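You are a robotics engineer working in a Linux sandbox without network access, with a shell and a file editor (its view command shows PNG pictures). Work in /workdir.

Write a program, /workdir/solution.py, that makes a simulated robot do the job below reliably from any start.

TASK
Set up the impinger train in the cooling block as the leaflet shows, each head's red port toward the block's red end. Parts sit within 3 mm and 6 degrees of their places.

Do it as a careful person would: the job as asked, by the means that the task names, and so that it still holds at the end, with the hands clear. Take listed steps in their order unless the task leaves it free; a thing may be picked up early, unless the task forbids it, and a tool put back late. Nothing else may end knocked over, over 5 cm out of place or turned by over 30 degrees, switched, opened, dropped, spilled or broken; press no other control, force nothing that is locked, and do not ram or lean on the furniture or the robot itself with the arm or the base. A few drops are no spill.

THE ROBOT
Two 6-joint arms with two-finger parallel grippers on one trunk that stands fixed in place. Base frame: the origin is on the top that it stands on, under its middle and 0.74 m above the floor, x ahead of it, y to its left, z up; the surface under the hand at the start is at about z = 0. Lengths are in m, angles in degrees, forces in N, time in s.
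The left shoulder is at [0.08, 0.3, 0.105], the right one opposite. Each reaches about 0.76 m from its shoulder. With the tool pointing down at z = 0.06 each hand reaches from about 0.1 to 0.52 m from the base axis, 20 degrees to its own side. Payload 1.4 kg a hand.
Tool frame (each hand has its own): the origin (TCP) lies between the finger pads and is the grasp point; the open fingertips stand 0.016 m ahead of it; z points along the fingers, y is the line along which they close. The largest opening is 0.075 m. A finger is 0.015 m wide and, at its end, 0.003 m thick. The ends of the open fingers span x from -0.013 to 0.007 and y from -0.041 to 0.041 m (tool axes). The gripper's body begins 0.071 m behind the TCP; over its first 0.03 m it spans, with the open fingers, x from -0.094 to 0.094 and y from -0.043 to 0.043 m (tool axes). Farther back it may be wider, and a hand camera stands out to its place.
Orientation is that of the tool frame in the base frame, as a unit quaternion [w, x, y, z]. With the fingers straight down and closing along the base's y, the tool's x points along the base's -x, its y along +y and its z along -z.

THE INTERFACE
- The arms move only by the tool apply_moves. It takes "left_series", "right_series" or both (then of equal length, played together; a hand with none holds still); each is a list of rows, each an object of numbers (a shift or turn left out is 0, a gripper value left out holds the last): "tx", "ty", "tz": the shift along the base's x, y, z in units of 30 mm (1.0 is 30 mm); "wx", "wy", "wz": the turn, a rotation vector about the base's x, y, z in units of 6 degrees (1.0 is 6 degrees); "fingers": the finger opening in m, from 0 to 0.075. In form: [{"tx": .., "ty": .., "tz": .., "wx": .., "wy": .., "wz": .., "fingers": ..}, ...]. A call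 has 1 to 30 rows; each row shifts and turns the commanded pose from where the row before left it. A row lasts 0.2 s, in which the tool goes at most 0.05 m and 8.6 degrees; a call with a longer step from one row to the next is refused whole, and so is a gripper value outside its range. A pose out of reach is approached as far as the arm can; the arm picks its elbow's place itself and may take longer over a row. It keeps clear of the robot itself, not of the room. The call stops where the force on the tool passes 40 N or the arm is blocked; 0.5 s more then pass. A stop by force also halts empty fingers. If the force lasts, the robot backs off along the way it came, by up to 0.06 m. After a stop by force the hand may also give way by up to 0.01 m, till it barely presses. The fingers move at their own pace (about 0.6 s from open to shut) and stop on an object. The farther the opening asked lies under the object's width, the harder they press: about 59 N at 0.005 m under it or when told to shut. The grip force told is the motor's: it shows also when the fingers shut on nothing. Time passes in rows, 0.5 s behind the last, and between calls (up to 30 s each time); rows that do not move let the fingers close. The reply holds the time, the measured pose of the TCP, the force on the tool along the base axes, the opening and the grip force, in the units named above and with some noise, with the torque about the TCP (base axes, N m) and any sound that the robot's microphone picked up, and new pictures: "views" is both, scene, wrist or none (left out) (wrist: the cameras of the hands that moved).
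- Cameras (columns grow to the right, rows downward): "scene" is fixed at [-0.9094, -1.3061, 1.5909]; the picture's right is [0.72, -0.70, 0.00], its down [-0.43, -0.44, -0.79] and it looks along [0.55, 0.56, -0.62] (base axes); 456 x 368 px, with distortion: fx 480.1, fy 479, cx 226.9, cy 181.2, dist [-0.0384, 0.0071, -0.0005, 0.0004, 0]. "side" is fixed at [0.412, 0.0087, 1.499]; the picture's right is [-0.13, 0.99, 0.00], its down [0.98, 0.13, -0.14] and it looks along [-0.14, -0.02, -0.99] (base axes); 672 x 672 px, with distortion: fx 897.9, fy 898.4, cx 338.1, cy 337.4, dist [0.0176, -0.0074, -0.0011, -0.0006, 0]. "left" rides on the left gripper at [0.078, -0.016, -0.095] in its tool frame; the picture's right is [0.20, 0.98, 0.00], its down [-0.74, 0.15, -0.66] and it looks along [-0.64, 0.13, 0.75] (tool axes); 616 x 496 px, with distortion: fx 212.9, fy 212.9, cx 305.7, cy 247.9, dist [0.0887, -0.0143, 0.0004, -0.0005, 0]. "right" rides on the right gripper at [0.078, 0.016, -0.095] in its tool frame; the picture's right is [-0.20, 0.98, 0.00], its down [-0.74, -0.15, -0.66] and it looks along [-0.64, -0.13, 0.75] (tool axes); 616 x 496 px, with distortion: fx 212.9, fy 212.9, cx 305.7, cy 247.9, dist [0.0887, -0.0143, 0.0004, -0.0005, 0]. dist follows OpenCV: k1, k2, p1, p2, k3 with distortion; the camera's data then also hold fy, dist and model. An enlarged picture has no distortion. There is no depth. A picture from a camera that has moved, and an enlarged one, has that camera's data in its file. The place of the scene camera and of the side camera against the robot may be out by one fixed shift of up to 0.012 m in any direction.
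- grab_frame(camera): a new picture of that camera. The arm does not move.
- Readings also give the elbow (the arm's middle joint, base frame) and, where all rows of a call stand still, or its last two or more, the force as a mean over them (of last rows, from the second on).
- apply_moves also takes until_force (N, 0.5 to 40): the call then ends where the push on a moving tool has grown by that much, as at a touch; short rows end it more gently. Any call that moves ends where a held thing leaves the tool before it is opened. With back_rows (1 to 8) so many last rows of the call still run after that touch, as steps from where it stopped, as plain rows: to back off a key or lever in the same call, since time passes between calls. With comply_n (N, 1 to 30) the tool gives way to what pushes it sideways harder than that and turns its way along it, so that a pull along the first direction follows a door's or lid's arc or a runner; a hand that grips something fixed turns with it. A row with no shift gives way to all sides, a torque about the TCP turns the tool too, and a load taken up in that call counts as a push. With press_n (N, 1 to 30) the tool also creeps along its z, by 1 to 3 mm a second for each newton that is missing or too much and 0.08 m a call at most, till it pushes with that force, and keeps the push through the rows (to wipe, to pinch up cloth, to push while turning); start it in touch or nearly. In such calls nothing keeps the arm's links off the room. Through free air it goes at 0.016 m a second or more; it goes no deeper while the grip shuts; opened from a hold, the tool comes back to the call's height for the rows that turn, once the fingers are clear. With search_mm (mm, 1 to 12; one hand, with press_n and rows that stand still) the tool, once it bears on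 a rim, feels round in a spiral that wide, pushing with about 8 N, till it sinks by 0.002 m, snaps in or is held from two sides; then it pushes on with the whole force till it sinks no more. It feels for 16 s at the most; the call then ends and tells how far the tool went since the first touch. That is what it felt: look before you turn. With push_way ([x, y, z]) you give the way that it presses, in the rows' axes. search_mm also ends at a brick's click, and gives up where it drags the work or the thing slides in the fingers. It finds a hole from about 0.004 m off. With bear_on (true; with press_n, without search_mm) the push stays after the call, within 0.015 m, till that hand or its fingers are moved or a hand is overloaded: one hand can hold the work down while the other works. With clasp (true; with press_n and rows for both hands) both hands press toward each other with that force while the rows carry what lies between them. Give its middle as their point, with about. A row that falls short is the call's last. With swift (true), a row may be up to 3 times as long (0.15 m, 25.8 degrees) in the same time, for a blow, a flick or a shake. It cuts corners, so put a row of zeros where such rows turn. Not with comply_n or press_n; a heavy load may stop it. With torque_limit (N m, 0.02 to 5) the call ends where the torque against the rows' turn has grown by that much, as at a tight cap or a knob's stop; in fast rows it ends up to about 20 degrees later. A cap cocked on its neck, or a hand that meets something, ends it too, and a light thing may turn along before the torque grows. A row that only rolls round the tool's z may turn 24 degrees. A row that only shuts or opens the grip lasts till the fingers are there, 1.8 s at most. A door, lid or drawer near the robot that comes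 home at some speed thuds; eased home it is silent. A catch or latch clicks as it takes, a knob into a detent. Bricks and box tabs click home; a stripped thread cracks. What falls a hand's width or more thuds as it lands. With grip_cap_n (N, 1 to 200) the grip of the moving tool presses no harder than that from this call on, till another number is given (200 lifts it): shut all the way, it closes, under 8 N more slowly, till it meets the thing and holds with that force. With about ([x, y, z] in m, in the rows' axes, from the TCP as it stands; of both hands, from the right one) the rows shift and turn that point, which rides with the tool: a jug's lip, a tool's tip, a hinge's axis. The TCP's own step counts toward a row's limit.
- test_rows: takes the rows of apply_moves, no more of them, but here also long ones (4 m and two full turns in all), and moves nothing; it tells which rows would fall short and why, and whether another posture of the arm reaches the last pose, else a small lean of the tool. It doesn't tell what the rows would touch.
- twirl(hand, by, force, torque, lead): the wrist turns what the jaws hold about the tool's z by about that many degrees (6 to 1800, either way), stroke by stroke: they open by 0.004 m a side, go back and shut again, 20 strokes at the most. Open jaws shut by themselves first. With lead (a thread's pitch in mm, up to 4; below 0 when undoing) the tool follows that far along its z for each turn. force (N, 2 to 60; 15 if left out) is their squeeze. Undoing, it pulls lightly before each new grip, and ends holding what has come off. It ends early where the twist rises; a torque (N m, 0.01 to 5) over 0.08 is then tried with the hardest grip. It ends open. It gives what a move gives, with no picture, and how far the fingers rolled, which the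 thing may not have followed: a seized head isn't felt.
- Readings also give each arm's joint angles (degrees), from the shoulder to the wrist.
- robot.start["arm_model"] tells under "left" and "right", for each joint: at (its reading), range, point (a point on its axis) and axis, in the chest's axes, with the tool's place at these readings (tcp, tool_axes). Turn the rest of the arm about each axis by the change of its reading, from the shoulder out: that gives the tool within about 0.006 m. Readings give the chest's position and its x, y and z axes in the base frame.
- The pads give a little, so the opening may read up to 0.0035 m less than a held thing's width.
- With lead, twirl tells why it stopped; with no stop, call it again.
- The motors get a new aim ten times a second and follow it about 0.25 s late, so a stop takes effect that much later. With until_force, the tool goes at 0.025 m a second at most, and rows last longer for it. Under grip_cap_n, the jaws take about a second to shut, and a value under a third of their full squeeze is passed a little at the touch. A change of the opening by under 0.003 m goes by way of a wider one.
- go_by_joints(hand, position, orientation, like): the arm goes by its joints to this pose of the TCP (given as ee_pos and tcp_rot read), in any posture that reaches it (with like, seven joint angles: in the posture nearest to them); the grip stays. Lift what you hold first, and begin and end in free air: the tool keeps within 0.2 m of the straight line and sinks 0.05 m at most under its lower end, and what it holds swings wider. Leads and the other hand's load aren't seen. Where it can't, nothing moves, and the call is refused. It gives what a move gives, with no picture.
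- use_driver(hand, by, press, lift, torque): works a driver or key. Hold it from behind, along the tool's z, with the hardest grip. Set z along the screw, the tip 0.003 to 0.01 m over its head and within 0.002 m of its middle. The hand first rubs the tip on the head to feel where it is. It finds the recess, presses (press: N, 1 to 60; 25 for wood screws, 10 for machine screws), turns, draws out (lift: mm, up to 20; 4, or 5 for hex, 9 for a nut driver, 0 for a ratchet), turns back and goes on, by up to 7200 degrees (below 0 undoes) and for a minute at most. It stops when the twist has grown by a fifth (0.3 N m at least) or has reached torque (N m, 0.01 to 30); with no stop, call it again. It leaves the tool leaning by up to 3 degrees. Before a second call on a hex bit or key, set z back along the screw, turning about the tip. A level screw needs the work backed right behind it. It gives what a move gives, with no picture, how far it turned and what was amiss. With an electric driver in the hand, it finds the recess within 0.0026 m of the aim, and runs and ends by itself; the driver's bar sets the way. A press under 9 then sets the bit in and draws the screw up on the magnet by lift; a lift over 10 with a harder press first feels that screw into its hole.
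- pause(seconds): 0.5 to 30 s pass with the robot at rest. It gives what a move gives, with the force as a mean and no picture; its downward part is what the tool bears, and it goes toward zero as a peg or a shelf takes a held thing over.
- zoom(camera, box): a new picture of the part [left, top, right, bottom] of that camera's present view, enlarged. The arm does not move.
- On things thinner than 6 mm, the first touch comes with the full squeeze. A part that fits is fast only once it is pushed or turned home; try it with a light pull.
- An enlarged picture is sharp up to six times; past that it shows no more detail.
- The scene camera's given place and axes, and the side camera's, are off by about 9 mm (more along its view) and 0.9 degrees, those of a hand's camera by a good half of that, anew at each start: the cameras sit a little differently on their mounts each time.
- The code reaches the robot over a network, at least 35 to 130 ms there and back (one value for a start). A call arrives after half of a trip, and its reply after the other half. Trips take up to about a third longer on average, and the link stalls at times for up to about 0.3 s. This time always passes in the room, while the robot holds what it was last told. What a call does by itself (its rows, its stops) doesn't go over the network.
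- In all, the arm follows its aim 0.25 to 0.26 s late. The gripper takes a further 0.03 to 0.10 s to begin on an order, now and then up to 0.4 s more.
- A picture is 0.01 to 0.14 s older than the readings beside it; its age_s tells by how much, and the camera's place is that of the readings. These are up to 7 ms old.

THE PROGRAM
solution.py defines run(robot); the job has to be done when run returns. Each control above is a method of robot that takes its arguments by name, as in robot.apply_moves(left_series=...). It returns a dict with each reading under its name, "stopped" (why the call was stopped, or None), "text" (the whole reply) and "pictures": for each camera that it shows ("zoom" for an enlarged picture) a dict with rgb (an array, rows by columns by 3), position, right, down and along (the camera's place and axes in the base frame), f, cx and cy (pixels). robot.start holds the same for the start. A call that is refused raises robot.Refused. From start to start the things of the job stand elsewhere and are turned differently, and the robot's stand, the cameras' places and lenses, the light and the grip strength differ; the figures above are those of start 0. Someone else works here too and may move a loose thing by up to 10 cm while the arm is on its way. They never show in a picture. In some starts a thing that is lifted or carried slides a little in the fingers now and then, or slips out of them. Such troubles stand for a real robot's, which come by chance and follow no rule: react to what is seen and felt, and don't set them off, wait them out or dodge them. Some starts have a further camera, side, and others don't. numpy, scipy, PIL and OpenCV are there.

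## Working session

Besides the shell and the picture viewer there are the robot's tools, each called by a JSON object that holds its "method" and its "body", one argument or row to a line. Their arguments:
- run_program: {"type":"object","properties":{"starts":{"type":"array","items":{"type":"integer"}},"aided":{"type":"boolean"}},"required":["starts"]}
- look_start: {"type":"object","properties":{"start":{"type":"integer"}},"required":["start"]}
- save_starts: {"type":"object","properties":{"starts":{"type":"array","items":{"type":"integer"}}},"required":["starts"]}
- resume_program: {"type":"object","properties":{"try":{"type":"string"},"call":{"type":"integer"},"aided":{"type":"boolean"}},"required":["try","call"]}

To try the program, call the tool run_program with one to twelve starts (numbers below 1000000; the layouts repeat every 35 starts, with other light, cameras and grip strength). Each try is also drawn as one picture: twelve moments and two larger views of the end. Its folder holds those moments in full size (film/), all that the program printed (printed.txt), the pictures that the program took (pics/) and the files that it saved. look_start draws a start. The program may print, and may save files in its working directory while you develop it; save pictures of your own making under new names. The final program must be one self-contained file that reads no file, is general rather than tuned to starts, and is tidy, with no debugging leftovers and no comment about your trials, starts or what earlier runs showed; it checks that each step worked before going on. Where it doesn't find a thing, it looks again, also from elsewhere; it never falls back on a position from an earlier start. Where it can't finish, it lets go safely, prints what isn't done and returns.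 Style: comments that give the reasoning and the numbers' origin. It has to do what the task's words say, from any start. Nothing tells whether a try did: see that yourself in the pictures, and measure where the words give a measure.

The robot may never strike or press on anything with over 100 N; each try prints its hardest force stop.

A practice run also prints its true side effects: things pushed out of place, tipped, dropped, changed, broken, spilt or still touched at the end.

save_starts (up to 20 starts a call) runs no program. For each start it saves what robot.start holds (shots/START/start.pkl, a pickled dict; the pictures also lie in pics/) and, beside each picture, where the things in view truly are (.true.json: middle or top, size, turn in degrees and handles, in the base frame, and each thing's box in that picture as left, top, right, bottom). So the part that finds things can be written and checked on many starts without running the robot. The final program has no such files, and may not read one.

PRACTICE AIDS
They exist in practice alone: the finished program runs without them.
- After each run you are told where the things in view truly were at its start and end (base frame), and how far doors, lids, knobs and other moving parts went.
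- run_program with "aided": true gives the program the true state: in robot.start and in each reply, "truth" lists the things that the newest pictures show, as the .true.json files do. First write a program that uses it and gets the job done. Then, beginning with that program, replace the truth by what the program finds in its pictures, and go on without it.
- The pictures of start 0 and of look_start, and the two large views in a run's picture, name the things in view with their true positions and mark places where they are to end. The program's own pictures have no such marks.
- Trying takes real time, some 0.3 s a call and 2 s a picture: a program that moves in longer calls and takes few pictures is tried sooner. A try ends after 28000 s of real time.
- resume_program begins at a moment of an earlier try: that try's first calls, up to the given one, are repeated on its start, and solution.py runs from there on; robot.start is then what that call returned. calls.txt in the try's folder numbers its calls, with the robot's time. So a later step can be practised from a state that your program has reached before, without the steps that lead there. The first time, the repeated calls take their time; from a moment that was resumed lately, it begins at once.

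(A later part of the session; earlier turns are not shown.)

```bash
cd /workdir; cat src/60_*
```

```text
# ---------------------------------------------------------------------------
# The bench: what is known to lie where, and how to find out
# ---------------------------------------------------------------------------

SURE = 0.72  # true fits have a merit of 0.8 to 1.2, false ones stay under 0.65


def around(points, margin):
    signs = np.r_[np.eye(3), -np.eye(3)]
    return (np.reshape(points, (-1, 1, 3)) + signs * margin).reshape(-1, 3)


def levelled(place):
    """The pose stood upright on the bench."""
    return pose(axis_rot(2, np.arctan2(place[1, 0], place[0, 0])), place[:3, 3] * [1, 1, 0])


class Bench:
    """The arms, the cameras and the things. Its frame is the base frame with z = 0 exactly under the block."""

    def __init__(self, robot):
        self.rng = np.random.default_rng(0)
        self.arms = [Arm(robot, side) for side in ("left", "right")]
        names = [name for name in ("side", "scene", "left", "right") if name in robot.start["pictures"]]
        self.cameras = [Camera(robot, name, self.arms) for name in names]
        self.things = [Body(MAST, pose())] + [Body(FOOT_PLATE, pose(position=arm.told.foot * [1, 1, 0])) for arm in self.arms]
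        # Till the things are found, stay above the tallest of them (a bottle) and near the robot.
        self.unknown = [slab([-1, -2, -1], [2, 2, 0.115]), slab([0.46, -2, -1], [2, 2, 0.3])]
        self.block, self.vantages = None, []

    def camera_of(self, arm):
        return next(camera for camera in self.cameras if camera.arm is arm)

    def others(self, *bodies):
        return [thing for thing in self.things if thing not in bodies]

    def other_arm(self, arm):
        return self.arms[arm is self.arms[0]]

    def nearest_arms(self, point):
        """The free arms, the one that has the point in the middle of its reach first."""
        return sorted((arm for arm in self.arms if not arm.load), key=lambda arm: abs(norm(point - arm.chain.foot) - 0.3))

    def room(self, arm, things=None, other_parked=True):
        other = self.other_arm(arm)
        balls = other.balls(other.parked if other_parked else other.q, other.opening)
        balls = np.r_[balls[:Room.ARM], balls[Room.ARM::3]] + [0, 0, 0, 25 * MM]
        return Room(arm, (self.others(arm.load) if things is None else things) + self.unknown + [Bulk(balls)])

    def go(self, arm, route, opening):
        """Follow a route that was laid as if the other arm were parked; park that only if it is in the way."""
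        room = self.room(arm, [], other_parked=False)
        room.obstacles = room.obstacles[-1:]
        postures = np.concatenate([np.linspace(a, b, 25) for a, b in zip([arm.q, *route], route)])
        if room.for_others(postures, opening).min() < 20 * MM:
            self.park(self.other_arm(arm))
        arm.follow(route, opening)

    def park(self, arm):
        if np.abs(arm.q - arm.parked).max() > 3 * DEG:
            route = self.room(arm, other_parked=False).route(arm.parked, arm.opening, self.rng)
            if route is None:
                raise Trouble(f"the {arm.side} arm cannot make way")
            arm.follow(route)

    def travel(self, arm, goal, opening=None):
        """Bring an arm to a posture by a free route, and its empty fingers to an opening."""
        for tries in range(4):
            if np.abs(arm.q - goal).max() < 2 * DEG and (tries or opening is None):
                return
            route = self.room(arm).route(goal, opening or arm.opening, self.rng)
            if route is None:
                raise Trouble(f"there is no free way for the {arm.side} arm")
            self.go(arm, route, opening)
        raise Trouble(f"the {arm.side} arm does not get there")

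    def take_vantage(self, arm, points, near, far, subjects=(), helping=False):
        """Move a hand's camera to where it sees the points.

        That is from a side that it has not seen them from or, when it helps
        the other hand at its work, from square to that hand's camera.
        """
        camera, middle, room = self.camera_of(arm), points.mean(0), self.room(arm, other_parked=not helping)
        bearing = np.arctan2(*(middle - arm.chain.foot)[1::-1])
        q = self.rng.uniform([-60, -35, 40, -10, -55, -105], [60, 55, 135, 82, 55, 105], (12000, 6)) * DEG
        q[:, 0] += np.clip(bearing, -1.2, 1.2)
        q[0] = arm.q
        tools = arm.chain.tool(q)
        places = tools @ arm.mount
        local = (points[::1 + len(points) // 12] - places[:, None, :3, 3]) @ places[:, :3, :3]
        across, down = (local[..., k] / np.maximum(local[..., 2], 1e-3) for k in (0, 1))
        sight = places[:, :3, 3] - middle
        # The fingers fill the picture from a fifth of the focal length above its middle downward.
        good = ((np.abs(across) < 1.15) & (down > -0.95) & (down < -0.2)).mean(1)
        good *= (norm(sight) > near) & (norm(sight) < 2 * far) & (unit(sight)[:, 2] > 0.5 - 0.2 * helping) & (tools[:, 2, 3] > 0.05)
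        good[good > 0] *= arm.chain.solve(tools[good > 0])[1] > 5 * DEG
        merit = 4 * good - 0.25 * np.abs(q - arm.q).max(1) - ramp(unit(sight)[:, 2], 0.88, 1) - 4 * ramp(norm(sight), far, 2 * far)
        earlier = [(place, posture) for owner, place, posture, spot in self.vantages
                   if owner is arm and norm(spot - middle) < 0.04]
        if helping:
            other = self.other_arm(arm)
            merit += 1.5 * np.abs(np.cross(unit(sight), unit((self.camera_of(other).outlook().eye - middle) * [1, 1, 0]))[:, 2])
            merit[0] += 0.3
        elif earlier:
            merit += np.min([np.minimum(norm(places[:, :3, 3] - place) / 0.3, 0.7) + np.minimum(norm(q - posture), 1.6) / 2
                             for place, posture in earlier], axis=0)
        best = np.argsort(-merit + 99 * (good <= 0.4))[:min(400, (good > 0.4).sum())]
        if len(best) and helping:  # the other hand still has to move a little
            best = best[Room(arm, [Bulk(other.balls(other.q, other.opening)[::2] + [0, 0, 0, 0.07])]).for_others(q[best], None) > 0]
        best = best[room.on_way(q[best], arm.opening) > 20 * MM][:40 if helping else 20] if len(best) else best
        shown = [1 - camera.outlook(q[k]).blocked(points, self.others(*subjects)).mean() for k in best]
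        for k in best[np.argsort(-merit[best] - 4 * np.array(shown))][:2]:
            route = room.route(q[k], arm.opening, self.rng) if k else []
            if route is not None:
                self.vantages.append((arm, places[k, :3, 3], q[k], middle))
                if route:
                    arm.follow(route) if helping else self.go(arm, route, None)
                return True
        return False

    # -- Calibration ---------------------------------------------------------

    def find_mount(self, arm):
        """Where the hand's camera truly sits, from the outline of its open fingers."""
        view = self.camera_of(arm).look(apply(arm.tool, around(FINGERS.shape.edges[:, :3] * [1, 0.8, 1], 6 * MM)))
        view.pose, view.screens = arm.told_mount, np.zeros((0, 4))
        tries = [Body(FINGERS, pose(position=shift)) for shift in [np.zeros(3), *around(np.zeros(3), 6 * MM)]]
        shares = [support(fit([body], [view], {body: doubt(6, 0.5)}, reach=10 * MM)[0], body)[0] for body in tries]
        NOTE("mount", arm.side, max(shares), gap(pose(), tries[np.argmax(shares)].pose) / U6)
        if max(shares) > 0.7:
            arm.mount = inverse(tries[np.argmax(shares)].pose) @ arm.told_mount
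        return max(shares) > 0.7

    def sight_block(self, camera, spot, span):
        """The block as one camera sees it, with the view; or None."""
        view = camera.look(around(self.block.corners, span - 0.15) if self.block else spot + grid((3, 3)).reshape(-1, 2) @ [EX * 0.3, EY * span] - [0.3, span, 0])
        if view is None:
            return None
        if self.block:
            body = self.block.at(self.block.pose)
            share, amount = support(fit([body], [view], {body: doubt(25, 4)}, reach=15 * MM)[0], body)
            NOTE("block", camera.name, share, amount, SHOW(view, [body], "block"))
            if share > 0.58 and amount > 0.6:
                return body, view
        # A camera that is not yet calibrated puts the bench at a wrong height.
        for floors in ([0], [-25 * MM, -12 * MM, 12 * MM, 25 * MM]):
            for body in [body.at(body.pose @ twin) for body in guesses(BLOCK, view, spot, span, floors, [], 3) for twin in BLOCK.twins]:
                share, amount = support(fit([body], [view], {body: doubt(25, 4)}, reach=12 * MM)[0], body)
                NOTE("block", camera.name, share, amount, SHOW(view, [body], "block"))
                if share > 0.55 and amount > (0.35 if self.block and not camera.arm else 0.6) and colour_match(body, [view], []) > 0.48:
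                    return body, view
        return None

    def calibrate(self):
        """Find the block, then learn from pictures of it how the arms and cameras are truly placed."""
        for arm in self.arms:
            # The wrist is near the end of its range: lean the tool outward as it rises.
            outward = unit((arm.tool[:3, 3] - arm.chain.foot) * [1, 1, 0])
            arm.slide(nudged(arm.tool, np.r_[EZ * 0.06 - outward * 0.03, np.cross(outward, EZ) * 0.2]), pace=20 * MM)
            arm.follow([arm.parked], WIDE_OPEN)
        for camera in self.cameras + self.cameras[-2:] * 3:
            spot = np.array([0.35, 0, 0.04])
            if camera.arm:
                spot[1] = self.rng.uniform(-0.1, 0.3) * camera.arm.way
                self.take_vantage(camera.arm, around(spot, 0.12), 0.3, 0.6)
            seen = self.sight_block(camera, spot, 0.7)
            if seen:
                break
        else:
            raise Trouble("the cooling block is not to be seen")
        self.block = seen[0].at(levelled(seen[0].pose))
        self.things.append(self.block)
        sightings = []
        for arm in self.arms:
            mounted, count = self.find_mount(arm), 0
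            for _ in range(14):
                reach = norm(self.block.middle - arm.chain.foot)
                if count < 6 and self.take_vantage(arm, self.block.corners[1:8:2], 0.2, max(0.36, reach - 0.25), [self.block]):
                    mounted = mounted or self.find_mount(arm)
                    seen = self.sight_block(self.camera_of(arm), self.block.middle, 0.17 if count else 0.2)
                    if seen:
                        sightings.append((arm, seen[1].told, inverse(seen[1].pose) @ seen[0].pose))
                        self.adjust(sightings)
                        count += 1
            if count < 4 or not mounted:
                raise Trouble(f"the {arm.side} arm could not be calibrated")
            self.travel(arm, arm.parked)
        for camera in self.cameras[:-2]:
            seen = self.sight_block(camera, self.block.middle, 0.21)
            if seen:
                body, view = seen
                view.pose = shifted(view.pose, self.block.middle - body.middle)
                fit([self.block], [view], {view: doubt(20, 1.5)}, reach=8 * MM)
                NOTE("fixed", camera.name, gap(camera.place, view.pose) / U6)
                camera.place = view.pose
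            else:
                self.cameras.remove(camera)

    def adjust(self, sightings):
        """Fit the joints' slips, the feet's shifts and the block's place to all sightings of the block."""
        first = self.block.pose
        usual = np.r_[np.repeat([0.7 * DEG, 3 * DEG], 3)]  # the wrist's joints are the soft ones

        def misfits(x):
            self.block.pose = nudged(first, np.r_[x[18:20], 0, 0, 0, x[20]])
            rows = []
            for arm, own in zip(self.arms, (x[:9], x[9:18])):
                arm.correct(own[:6], own[6:])
                # In the middle of its range, the hand is where it is read to within some millimetres.
                q = np.array([0, 25, 75, 80, 0, 0]) * DEG
                rows += [own[:6] / usual, gap(arm.told.tool(q), arm.chain.tool(q + arm.slip))[:3] / (4 * MM)]
            for arm, told, seen in sightings:
                tool = arm.camera_pose(told) @ inverse(arm.mount)
                rows.append(gap(tool, self.block.pose @ inverse(arm.mount @ seen)) / np.repeat([1 * MM, 0.25 * DEG], 3))
            return np.concatenate(rows)

        begin = np.concatenate([np.r_[arm.slip, arm.chain.foot - arm.told.foot] for arm in self.arms] + [np.zeros(3)])
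        left = misfits(least_squares(misfits, begin, x_scale=0.01, loss="soft_l1", f_scale=2, ftol=1e-4, max_nfev=30).x)
        NOTE("adjust", len(sightings), np.sqrt(np.mean(left[18:].reshape(-1, 6) ** 2, 0)), self.block.pose[:3, 3] / MM)

    # -- Measuring and searching ---------------------------------------------

    def shown(self, view, body):
        """The share of a body's outline that a camera has in sight."""
        points = apply(body.pose, body.shape.contour(apply(inverse(body.pose), view.eye), 4)[0])
        return (view.holds(view.project(points)) & ~view.blocked(points, self.others(body))).mean()

    def views_of(self, bodies, count, margin=8 * MM, points=None, skip=()):
        """Enlarged pictures of the bodies from the cameras that see them best as they stand."""
        worth = {}
        for camera in self.cameras:
            outlook = camera.outlook()
            shares = [self.shown(outlook, body) for body in bodies]
            if camera not in skip and shares[0] > 0.3 and min(shares) > 0.15:
                worth[camera] = shares[0] * min(outlook.scale(bodies[0].middle), 700)
        if points is None:
            points = around(np.concatenate([body.corners for body in bodies]), margin)
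        views = [camera.look(points) for camera in sorted(worth, key=worth.get, reverse=True)[:count]]
        return [view for view in views if view]

    def merit(self, body, views, found, others):
        """How sure it is that a loose thing lies as fitted: about 1 if it does, under SURE if not."""
        if any(other.kind is body.kind and norm(other.middle - body.middle) < 0.3 * body.shape.radius
               and other.pose[:3, 2] @ body.pose[:3, 2] > 0.8 for other in others):
            return 0.0
        share, amount = support(found, body)
        balls = placed(body.pose, body.shape.balls)
        solid = [other for other in others if other.kind not in (RACK, BLOCK, *BOTTLES)]
        sunk = (np.minimum(clearance(balls, solid), balls[:, 2]) < -5 * MM).mean()
        floats = np.minimum(clearance(balls, others), balls[:, 2]).min()
        return (share / body.kind.crisp * (0.3 + 0.7 * colour_match(body, views, others)) * ramp(amount, 0.1, 0.55)
                * ramp(sunk, 0.3, 0.1) * (1 - 0.3 * ramp(floats, 8 * MM, 16 * MM)))

    def best_fit(self, options, views, others, reach, tie=doubt([8, 8, 2], 15), tracked=False):
        """Fit each of some poses of a thing to the views: the best one's merit, and itself.

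        For a thing that is being tracked, and so is known to be about there, only its edges count.
        """
        places, results = [view.pose for view in views], [(0.0, None)]
        for body in options:
            loose = tie if body.kind in PARTS else doubt([20, 20, 1], [0.2, 0.2, 10])
            found, _ = fit([body], views, {view: doubt(3, 0.1) for view in views[1:]} | {body: loose}, others, reach)
            share, amount = support(found, body)
            results.append((share / body.kind.crisp * ramp(amount, 0.04, 0.2) if tracked
                            else self.merit(body, views, found, others), body))
            for view, place in zip(views, places):
                view.pose = place
        return max(results, key=lambda result: result[0])

    def shaken(self, body, twin):
        """A nearby pose to start a fit from. It turns about the bulk of the thing, which the picture pins down best."""
        pivot = pose(position=np.median(body.corners, axis=0))
        step = self.rng.normal(size=6) * np.repeat([3 * MM, 12 * DEG], 3)
        return body.at(nudged(pivot, step) @ inverse(pivot) @ body.pose @ twin)

    def make_out(self, kind, views, spot, others, believed=None):
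        """The best pose for a thing near a spot, and its merit. The first view is searched, the rest back it up."""
        sight = np.linspace(at_height(views[0], unit(spot - views[0].eye), 0), spot + 0.12 * unit(views[0].eye - spot), 16)
        floors = [0] + [thing.corners[:, 2].max() - sunk for thing in others for sunk in (0, 10 * MM)
                        if thing.kind in (BLOCK, RACK) and thing.distance(sight).min() < 0.4 * kind.shape.radius]
        options = guesses(kind, views[0], spot, 1.2 * kind.shape.radius + 10 * MM, floors, others, 4)
        if believed:
            options += [believed.at(believed.pose) for _ in range(2)]
            fit(options[-1:], views[:1], {options[-1]: doubt([6, 6, 2], 1)}, others, 10 * MM)
        merit, body = self.best_fit(options, views[:1], others, 2.5 * kind.fine)
        if merit < 0.3:
            return merit, body
        for tries in range(4):
            options = [self.shaken(body, twin) if tries else body.at(body.pose @ twin) for twin in kind.twins]
            merit, body = max((merit, body), self.best_fit(options, views[:1], others, (3.5 + 3 * tries) * MM),
                              key=lambda result: result[0])
            if merit > 0.88 or not believed:
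                break
        for view in views[1:]:  # two cameras disagree by some millimetres
            fit([body], [view], {view: doubt(5, 0.05)}, others, 9 * MM)
        results = [(0.85 * merit, body), self.best_fit([body.at(body.pose)], views, others, 2.5 * MM)]
        if body.pose[2, 2] > np.cos(12 * DEG):  # what stands nearly upright most likely stands upright
            upright = shifted(levelled(body.pose), body.middle - apply(levelled(body.pose), body.shape.middle))
            merit, body = self.best_fit([body.at(upright)], views, others, 3.5 * MM, doubt([8, 8, 2], [0.15, 0.15, 15]))
            results.append((1.1 * merit, body))
        return max(results, key=lambda result: result[0])

    def look_round(self, camera, kind, spot):
        return camera.look(around(spot, 1.3 * kind.shape.radius + 20 * MM))

    def inspect(self, body, earlier=()):
        """Bring a hand's camera close to a thing and measure it anew. Returns whether it is there."""
        views, doubts = list(earlier), 0
        for arm in self.nearest_arms(body.middle) * 3:
            if doubts < 3 and self.take_vantage(arm, around(body.corners, 8 * MM), 0.15, 0.3, [body]):
                view = self.look_round(self.camera_of(arm), body.kind, body.middle)
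                if view:
                    views = [view] + views[:1]
                    merit, seen = self.make_out(body.kind, views, body.middle, self.others(body), body)
                    NOTE("  inspect", arm.side, merit, seen and [SHOW(v, [seen], "+%.2f" % merit, self.others(body)) for v in views])
                    if merit > 0.45:
                        body.pose = seen.pose
                    if merit > SURE:
                        return True
                    doubts += 3 if merit < 0.45 and self.shown(view, body) > 0.7 else 1
        return False

    def confirm(self, fixture):
        """Like inspect(), for the rack and the stand."""
        for arm in self.nearest_arms(fixture.middle) * 2:
            if self.take_vantage(arm, fixture.corners, 0.25, 0.45, [fixture]):
                view = self.camera_of(arm).look(around(fixture.corners, 25 * MM))
                options = [fixture.at(fixture.pose @ pose(position=EX * by * MM)) for by in (0, -15, 15)]
                merit, seen = self.best_fit(options, [view], self.others(fixture), 14 * MM) if view else (0, None)
                NOTE("  confirm", fixture.kind.name, merit, seen and gap(fixture.pose, seen.pose) / U6, seen and SHOW(view, [seen], "%.2f" % merit, self.others(fixture)))
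                if merit > SURE:
                    fixture.pose = seen.pose
                    return True
        return False

    def examine(self, kind, camera, spot):
        """Look at a spot for a thing of this kind, and take it in if a close look bears that out."""
        view = self.look_round(camera, kind, spot)
        if view is None:
            return None
        merit, body = self.make_out(kind, [view], spot, self.things)
        NOTE("examine", kind.name, camera.name, spot / MM, merit, body and SHOW(view, [body], "%.2f" % merit, self.things))
        return (body, view) if merit > 0.5 else None

    def missing(self):
        wanted = [LEAFLET, RACK, STAND] + sorted(PARTS, key=lambda kind: kind is HEAD)
        for thing in self.things:
            if thing.kind in wanted:
                wanted.remove(thing.kind)
        return wanted

    def scan(self, camera, middle, half, thorough):
        """Search a stretch of the bench with one camera for whatever is missing."""
        view = camera.look(middle + (grid((3, 3)).reshape(-1, 2) - 1) * (half + 0.1) @ [EX, EY])
        leads = []
        for kind in dict.fromkeys(self.missing()) if view else ():
            if kind not in PARTS:
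                options = [body for body in guesses(kind, view, middle, 0.45, [0], self.things, 30)
                           if body.middle[0] > 0.1 and abs(body.middle[1] - self.block.middle[1]) < 0.5]
                merit, body = self.best_fit(options[:5], [view], self.things, 2 * kind.fine)
                NOTE("fixture", kind.name, camera.name, merit, body and SHOW(view, [body], "%.2f" % merit, self.things))
                if merit > 0.9 * SURE:
                    leads.append((body, view))
                    self.things.append(body)
                continue
            # A colour is no news on a known thing, except on the black rack and the bluish stand.
            plain = (RACK,) if kind.colour == BLUE else (RACK, STAND)
            for spot, strange in colour_spots(kind, view, middle, half, [t for t in self.things if t.kind not in plain]):
                sight = np.linspace(*at_height(view, np.array([unit(spot - view.eye)] * 2), np.array([0, 0.1])), 20)
                taken = any(thing.distance(sight).min() < 4 * MM for thing in self.things
                            if thing.kind in PARTS and (thing.kind.colour == kind.colour or kind is HEAD))
                if kind in self.missing() and (strange or thorough) and not taken:
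                    lead = self.examine(kind, camera, spot)
                    if lead:
                        leads.append(lead)
                        self.things.append(lead[0])
        for body, view in sorted(leads, key=lambda lead: lead[0].middle[1]):
            if not (self.inspect(body, [view]) if body.kind in PARTS else body.kind is LEAFLET or self.confirm(body)):
                self.things.remove(body)

    def survey(self, rounds):
        """Look for what is missing; after that, only what lies outside this job's stretch of the bench is unknown."""
        for arm in self.arms:
            self.travel(arm, arm.parked)
        self.search(rounds)
        if LEAFLET not in self.missing():
            y = self.block.middle[1]
            ends = np.concatenate([[y - 0.4, y + 0.4]] + [thing.corners[:, 1] for thing in self.things if thing.kind in PARTS])
            low, high = ends.min() - 0.08, ends.max() + 0.08
            self.unknown = [slab([-1, -2, -1], [2, low, 0.06]), slab([-1, high, -1], [2, 2, 0.06]),
                            slab([0.45, -2, -1], [2, low - 0.1, 0.3]), slab([0.45, y + 0.6, -1], [2, 2, 0.3]),
                            slab([0.69, -2, -1], [2, 2, 2])]

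    def search(self, rounds):
        """Look all over the bench for what is missing, from ever new places and farther out each time."""
        for turn, camera, stretch in itertools.product(range(rounds), self.cameras, (0, -1, 1)):
            half = np.array([0.3, 0.18]) + 0.02 * turn
            middle = np.array([0.33, self.block.middle[1] + stretch * (2 * half[1] - 0.04), 0])
            if not self.missing():
                return
            if camera.arm is None or not camera.arm.load and self.take_vantage(camera.arm, around(middle, 0.15)[[0, 1, 3, 4]], 0.3, 0.5):
                self.scan(camera, middle, half, turn % 2)
```

```bash
cd /workdir; cat src/70_*
```

```text
# ---------------------------------------------------------------------------
# Choosing grips
# ---------------------------------------------------------------------------

PLAY, LEAST_PLAY = 5 * MM, 3 * MM  # between a part and each finger, before taking it and after leaving it
HOVER = 14 * MM  # over a mouth, before the part has been measured against it
Hold = collections.namedtuple("Hold", "cost arm place tool width opening way_out")


def straight_up(height):
    return np.linspace(EZ * min(height, 36 * MM) / 3, EZ * height, 4)[None]


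def ways_out(room, body):
    """The freest few paths (four shifts each) on which a loose part can be lifted away."""
    around_it = turns(30)[:, None, :, 0] * np.array([[0], [30], [60], [90]]) + EZ * np.array([[12], [18], [30], [60]])
    ways = np.r_[straight_up(60 * MM), around_it * MM]
    now, room = room.for_load(body.kind, body.pose), room.for_load(body.kind, shifted(body.pose, ways))
    worth = np.minimum(room, 12 * MM).sum(1) + 8 * MM * (np.arange(len(ways)) == 0)
    worth -= (room.min(1) < min(now - 1.5 * MM, 0)) | (room[:, -1] < 3 * MM)
    return ways[np.argsort(-worth)[:np.clip((worth > worth.max() - 4 * MM).sum(), 1, 3)]]


class Holds:
    """The costs of all grips of one arm on a part, for each of the poses that count as one place.

    They start as lower bounds; the costly check for obstacles is made only for those in the running.
    """

    def __init__(self, room, places, place_costs, grips, widths, play, ways, spoilt):
        self.room, self.places, self.widths, self.play, self.ways = room, places, widths, play, ways
        self.tools = places[:, None] @ grips
        sight = unit((self.tools @ room.arm.mount)[..., :3, 3] - self.tools[..., :3, 3])
        self.base = place_costs[:, None] + 0.8 * ramp(sight[..., 2], 0.45, -0.3)  # the camera should look down on the work
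        for tool in spoilt:
            self.base += np.exp(-norm(self.tools[..., :3, 3] - tool[:3, 3]) / 0.02
                                - np.sum((self.tools - tool)[..., :3, :3] ** 2, (-1, -2)) / 0.3)
        self.cost = self.base + self.strain(room.arm.chain.solve(self.tools)[1])
        self.way = np.full(self.cost.shape, -1)  # which way out is best, once checked

    @staticmethod
    def strain(reach):
        return np.where(reach > 3 * DEG, ramp(reach, 18 * DEG, 3 * DEG) ** 2, np.inf)

    @classmethod
    def hindrance(cls, room, tools, openings):
        """A cost for having the hand at these poses, which grows toward the joints' ends and near obstacles."""
        q, reach = room.arm.chain.solve(tools)
        cost = cls.strain(reach)
        can = np.isfinite(cost)
        if can.any():
            things, bench = room.for_arm(q[can], np.broadcast_to(openings, can.shape)[can])
            cost[can] += np.where((things > 1 * MM) & (bench > 0.5 * MM),
                                  2 * ramp(things, 9 * MM, 1 * MM) ** 2 + ramp(bench, 5 * MM, 0.5 * MM) ** 2, np.inf)
        return cost

    def check(self, grips):
        """Check the best few unchecked entries of these grips: at the part, backing off from it, and lifting it."""
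        rows = np.argsort(self.cost[:, grips], axis=0, kind="stable")[:3]
        rows, columns = rows.ravel(), np.tile(grips, len(rows))
        new = (self.way[rows, columns] < 0) & np.isfinite(self.cost[rows, columns])
        at = rows[new], columns[new]
        tools, widths = self.tools[at], self.widths[at[1]]
        cost, way = self.hindrance(self.room, tools, widths + 2 * self.play), np.zeros(len(tools), int)
        for share in (1, 0.45):
            on = np.isfinite(cost)
            back = self.room.arm.chain.backed(tools[on], share * BACK_OFF)
            cost[on] = np.maximum(cost[on], self.hindrance(self.room, back, widths[on] + 2 * self.play))
        on = np.isfinite(cost)
        out = self.hindrance(self.room, shifted(tools[on, None, None], self.ways), widths[on, None, None]).max(2)
        cost[on], way[on] = np.maximum(cost[on], out.min(1)), out.argmin(1)
        self.cost[at], self.way[at] = self.base[at] + cost, way

    def hold(self, grip, cost):
        """The best entry of a grip, or None while that is unchecked."""
        row = self.cost[:, grip].argmin()
        if self.way[row, grip] < 0:
            return None
        return Hold(cost, self.room.arm, self.places[row], self.tools[row, grip], self.widths[grip],
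                    self.widths[grip] + 2 * self.play, self.ways[self.way[row, grip]])


def least_costs(grip_costs, *places):
    return grip_costs + sum(holds.cost.min(0) for holds in places)


def cheapest(grip_costs, *places):
    """The Hold at the first of some places whose grip serves best at all of them, or None."""
    for _ in range(400):
        total = least_costs(grip_costs, *places)
        grips = np.argsort(total)[:min(10, np.isfinite(total).sum())]
        if not len(grips):
            break
        unchecked = [holds for holds in places if not holds.hold(grips[0], 0)]
        if not unchecked:
            return places[0].hold(grips[0], total[grips[0]])
        unchecked[0].check(grips)
    return None


def best_of(holds):
    return min(filter(None, holds), key=lambda hold: hold.cost, default=None)


class Planner:
    """Finds grips that serve both where a part lies and where it is to go."""

    def __init__(self, bench):
        self.bench, self.train = bench, [bench.block]
        self.spoilt, self.meant_for = [], {}  # tool poses that have failed; the spot that a part was taken for

    def loose(self):
        return [thing for thing in self.bench.things if thing.kind in PARTS and thing not in self.train]

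    def foreseen(self, step):
        """The train as it will be when that step is due."""
        train = list(self.train)
        for earlier in STEPS[len(train) - 1:STEPS.index(step)]:
            train.append(Body(earlier.kind, earlier.seat(train)))
        return train

    def last_step_of(self, body):
        return [step for step in STEPS if step.kind is body.kind][-1]

    def socket_of(self, body):
        """The step in whose mouth the body stands, well or badly, or None."""
        for step in STEPS[:len(self.train)]:
            if step.kind.shape.radius == body.shape.radius and body.pose[2, 2] > 0.9:
                off = body.pose[:3, 3] - step.seat(self.train)[:3, 3]
                if norm(off[:2]) < 10 * MM and -5 * MM < off[2] < step.clears:
                    return step
        return None

    def holds(self, room, body, places, ways, costs=0.0, held=False, play=LEAST_PLAY):
        arm = room.arm
        grips, widths = (arm.grip[None], np.array([arm.width])) if held else (body.kind.grips, body.kind.widths)
        return Holds(room, places, costs + np.zeros(len(places)), grips, widths, play, ways, self.spoilt)

    def where_it_lies(self, arm, body, things=None):
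        room, step = self.bench.room(arm, self.bench.others(body) if things is None else things), self.socket_of(body)
        ways = straight_up(step.clears + HOVER) if step else ways_out(room, body)
        return self.holds(room, body, body.pose @ body.kind.alike, ways, play=PLAY)

    def where_it_goes(self, arm, body, step, held=False):
        train = self.foreseen(step)
        room = self.bench.room(arm, self.bench.others(body, *self.train) + train)
        seat, variants, costs = step.seat(train), body.kind.alike, 0.0
        if body.kind is HEAD:
            # A head may go in facing the wrong way and be turned afterwards.
            variants, wrong = pose(ROUND), np.abs(wrap(np.arange(len(ROUND)) * 15 * DEG))
            costs = np.where(wrong < 1 * DEG, 0, 0.4 + 0.5 * wrong)
        return self.holds(room, body, seat @ variants, straight_up(step.clears + HOVER), costs, held)

    def direct(self, body, step):
        """The Hold with which to take a loose part straight to its seat, or None."""
        return best_of(cheapest(body.kind.grip_costs, self.where_it_lies(arm, body), self.where_it_goes(arm, body, step))
                       for arm in self.bench.arms)

    def askew(self, head):
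        """The angle by which a seated head's red port misses the block's red end."""
        return gap(self.train[0].pose, head.pose)[5]

    def twist(self, head):
        """The Hold with which to turn a seated head all or part of the way, or None. Its way out is the angle."""
        wrong, square = self.askew(head), np.isin(np.round(HEAD.widths / MM), (21, 42))
        angles = np.r_[2 * np.pi * np.sign(wrong), wrong * np.array([0, 0.2, 0.35, 0.5, 0.65, 0.8])] - wrong
        left = np.abs(wrap(wrong + angles))
        places = head.pose @ pose(axis_rot(2, angles[:, None] * np.linspace(0, 1, 9)))
        tools, widths, holds = places[:, :, None] @ HEAD.grips[square], HEAD.widths[square], []
        for arm, play in itertools.product(self.bench.arms, (2 * PLAY, PLAY, LEAST_PLAY)):
            room = self.bench.room(arm, self.bench.others(head))
            cost = np.where((arm.chain.solve(tools)[1] > 3 * DEG).all(1), 0, np.inf)
            for poses, more in ((tools[:, ::8], 2 * play), (arm.chain.backed(tools[:, ::8]), 2 * play), (tools, 0)):
                turn, grip = np.nonzero(np.isfinite(cost))
                hindrance = Holds.hindrance(room, poses[turn, :, grip], widths[grip, None] + more)
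                cost[turn, grip] = np.maximum(cost[turn, grip], hindrance.max(1))
            cost += (self.holds(room, head, head.pose[None], None).base[0] + HEAD.grip_costs)[square] + 0.5 * (play < PLAY)
            cost += (np.where(left < 0.1 * DEG, 0, 0.8 + 0.5 * left) + 0.1 * np.abs(angles))[:, None]
            turn, grip = np.unravel_index(cost.argmin(), cost.shape)
            if np.isfinite(cost.min()):
                holds.append(Hold(cost.min(), arm, places[turn, -1], tools[turn, 0, grip], widths[grip],
                                  widths[grip] + 2 * play, angles[turn]))
        return best_of(holds)

    def free_spots(self, body, room=None):
        """Random steady poses on the open bench between the robot and the block; for a held part, those it can reach."""
        rng, kind = self.bench.rng, body.kind
        x, y, _ = self.train[0].middle
        steady = kind.steady
        if abs(body.pose[2, 2]) < 0.5:  # what was found lying may be left as it lay
            steady = np.r_[steady, kind.on_bench([turns(30) @ body.pose[:3, :3]])]
        places = steady[rng.integers(len(steady), size=3000 if room else 600)]
        middles = rng.uniform([0.12, y - 0.4, 0], [x + 0.06, y + 0.4, 0], (len(places), 3))
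        places = shifted(places, middles - (places[:, :3, :3] @ kind.shape.middle) * [1, 1, 0])
        if room:
            places = np.r_[self.meant_for.get(body, places[:0]), places]
            places = places[room.arm.chain.solve(places[:, None] @ kind.alike @ room.arm.grip)[1].max(1) > 3 * DEG][:600]
        feet = [Bulk(arm.balls(arm.q, 0.0)[:Room.FOOT] + [0, 0, 0, 0.08]) for arm in self.bench.arms]
        free = clearance(placed(places, kind.shape.balls), self.bench.others(room and body) + feet).min(1, initial=FAR) >= FAR
        return places[free][:90]

    def by_way_of_bench(self, body, step):
        """The Hold with which to take a part that has to be put down again, or, if held, to put it down; or None."""
        holder = next((arm for arm in self.bench.arms if arm.load is body), None)
        costs, up = body.kind.grip_costs, straight_up(50 * MM)
        rooms = [self.bench.room(arm, self.bench.others(body, *self.train) + self.foreseen(step)) for arm in self.bench.arms]
        ends = [self.where_it_goes(room.arm, body, step) for room in rooms]
        starts = [] if holder else [self.where_it_lies(room.arm, body) for room in rooms]
        if not holder and not best_of(cheapest(costs, start) for start in starts):
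            return None
        options = []
        for spot in self.free_spots(body, next((room for room in rooms if room.arm is holder), None)):
            places = spot @ body.kind.alike
            between = [self.holds(room, body, places, up, play=PLAY) for room in rooms]
            first = [(costs, *pair) for pair in zip(starts, between)]
            first += [(np.zeros(1), self.holds(room, body, places, up, held=True)) for room in rooms if room.arm is holder]
            options.append((first, [(costs, *pair) for pair in zip(between, ends)], spot))

        def bound(option):
            # Where no spot leads on to the seat, any other spot is a fresh chance.
            first, second = (min(least_costs(*leg).min() for leg in legs) for legs in option[:2])
            return first + min(second, 12)

        best, good_enough = None, np.inf
        for _ in range(min(len(options), 40)):
            first, second, spot = options.pop(int(np.argmin([bound(option) for option in options])))
            if bound((first, second)) >= good_enough:
                break
            hold = best_of(cheapest(*leg) for leg in first)
            if hold:
                onward = best_of(cheapest(*leg) for leg in second)
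                hold = hold._replace(cost=hold.cost + (onward.cost if onward else 12))
                if not best or hold.cost < best.cost:
                    best, self.meant_for[body] = hold, spot[None]
                good_enough = min(good_enough, best.cost) - 0.15
        return best

    def fetch(self, parts, step):
        """The part to take next for a step and the Hold on it, or None. A detour by the bench counts as 1."""
        found = [(hold.cost, body, hold) for body in parts if (hold := self.direct(body, step))]
        if min([cost for cost, _, _ in found], default=np.inf) > 3:
            found += [(hold.cost + 1, body, hold) for body in parts if (hold := self.by_way_of_bench(body, step))]
        return min(found, key=lambda entry: entry[0])[1:] if found else None

    def will_be_walled_in(self, body):
        """Whether the train will stand in the way of taking this part when its turn comes."""
        fixed = self.bench.others(*self.loose(), *self.train)

        def cost(train):
            hold = best_of(cheapest(body.kind.grip_costs, self.where_it_lies(arm, body, fixed + train)) for arm in self.bench.arms)
            return hold.cost if hold else np.inf

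        return self.train[0].distance(body.corners).min() < 0.15 and cost(self.foreseen(self.last_step_of(body))) > cost(self.train) + 1.2

    def lies_over_block(self, body):
        over = np.abs(apply(inverse(self.train[0].pose), placed(body.pose, body.shape.balls)[:, :3]))
        return ((over[:, 0] < 0.135) & (over[:, 1] < 0.025)).any() and not self.socket_of(body)
```

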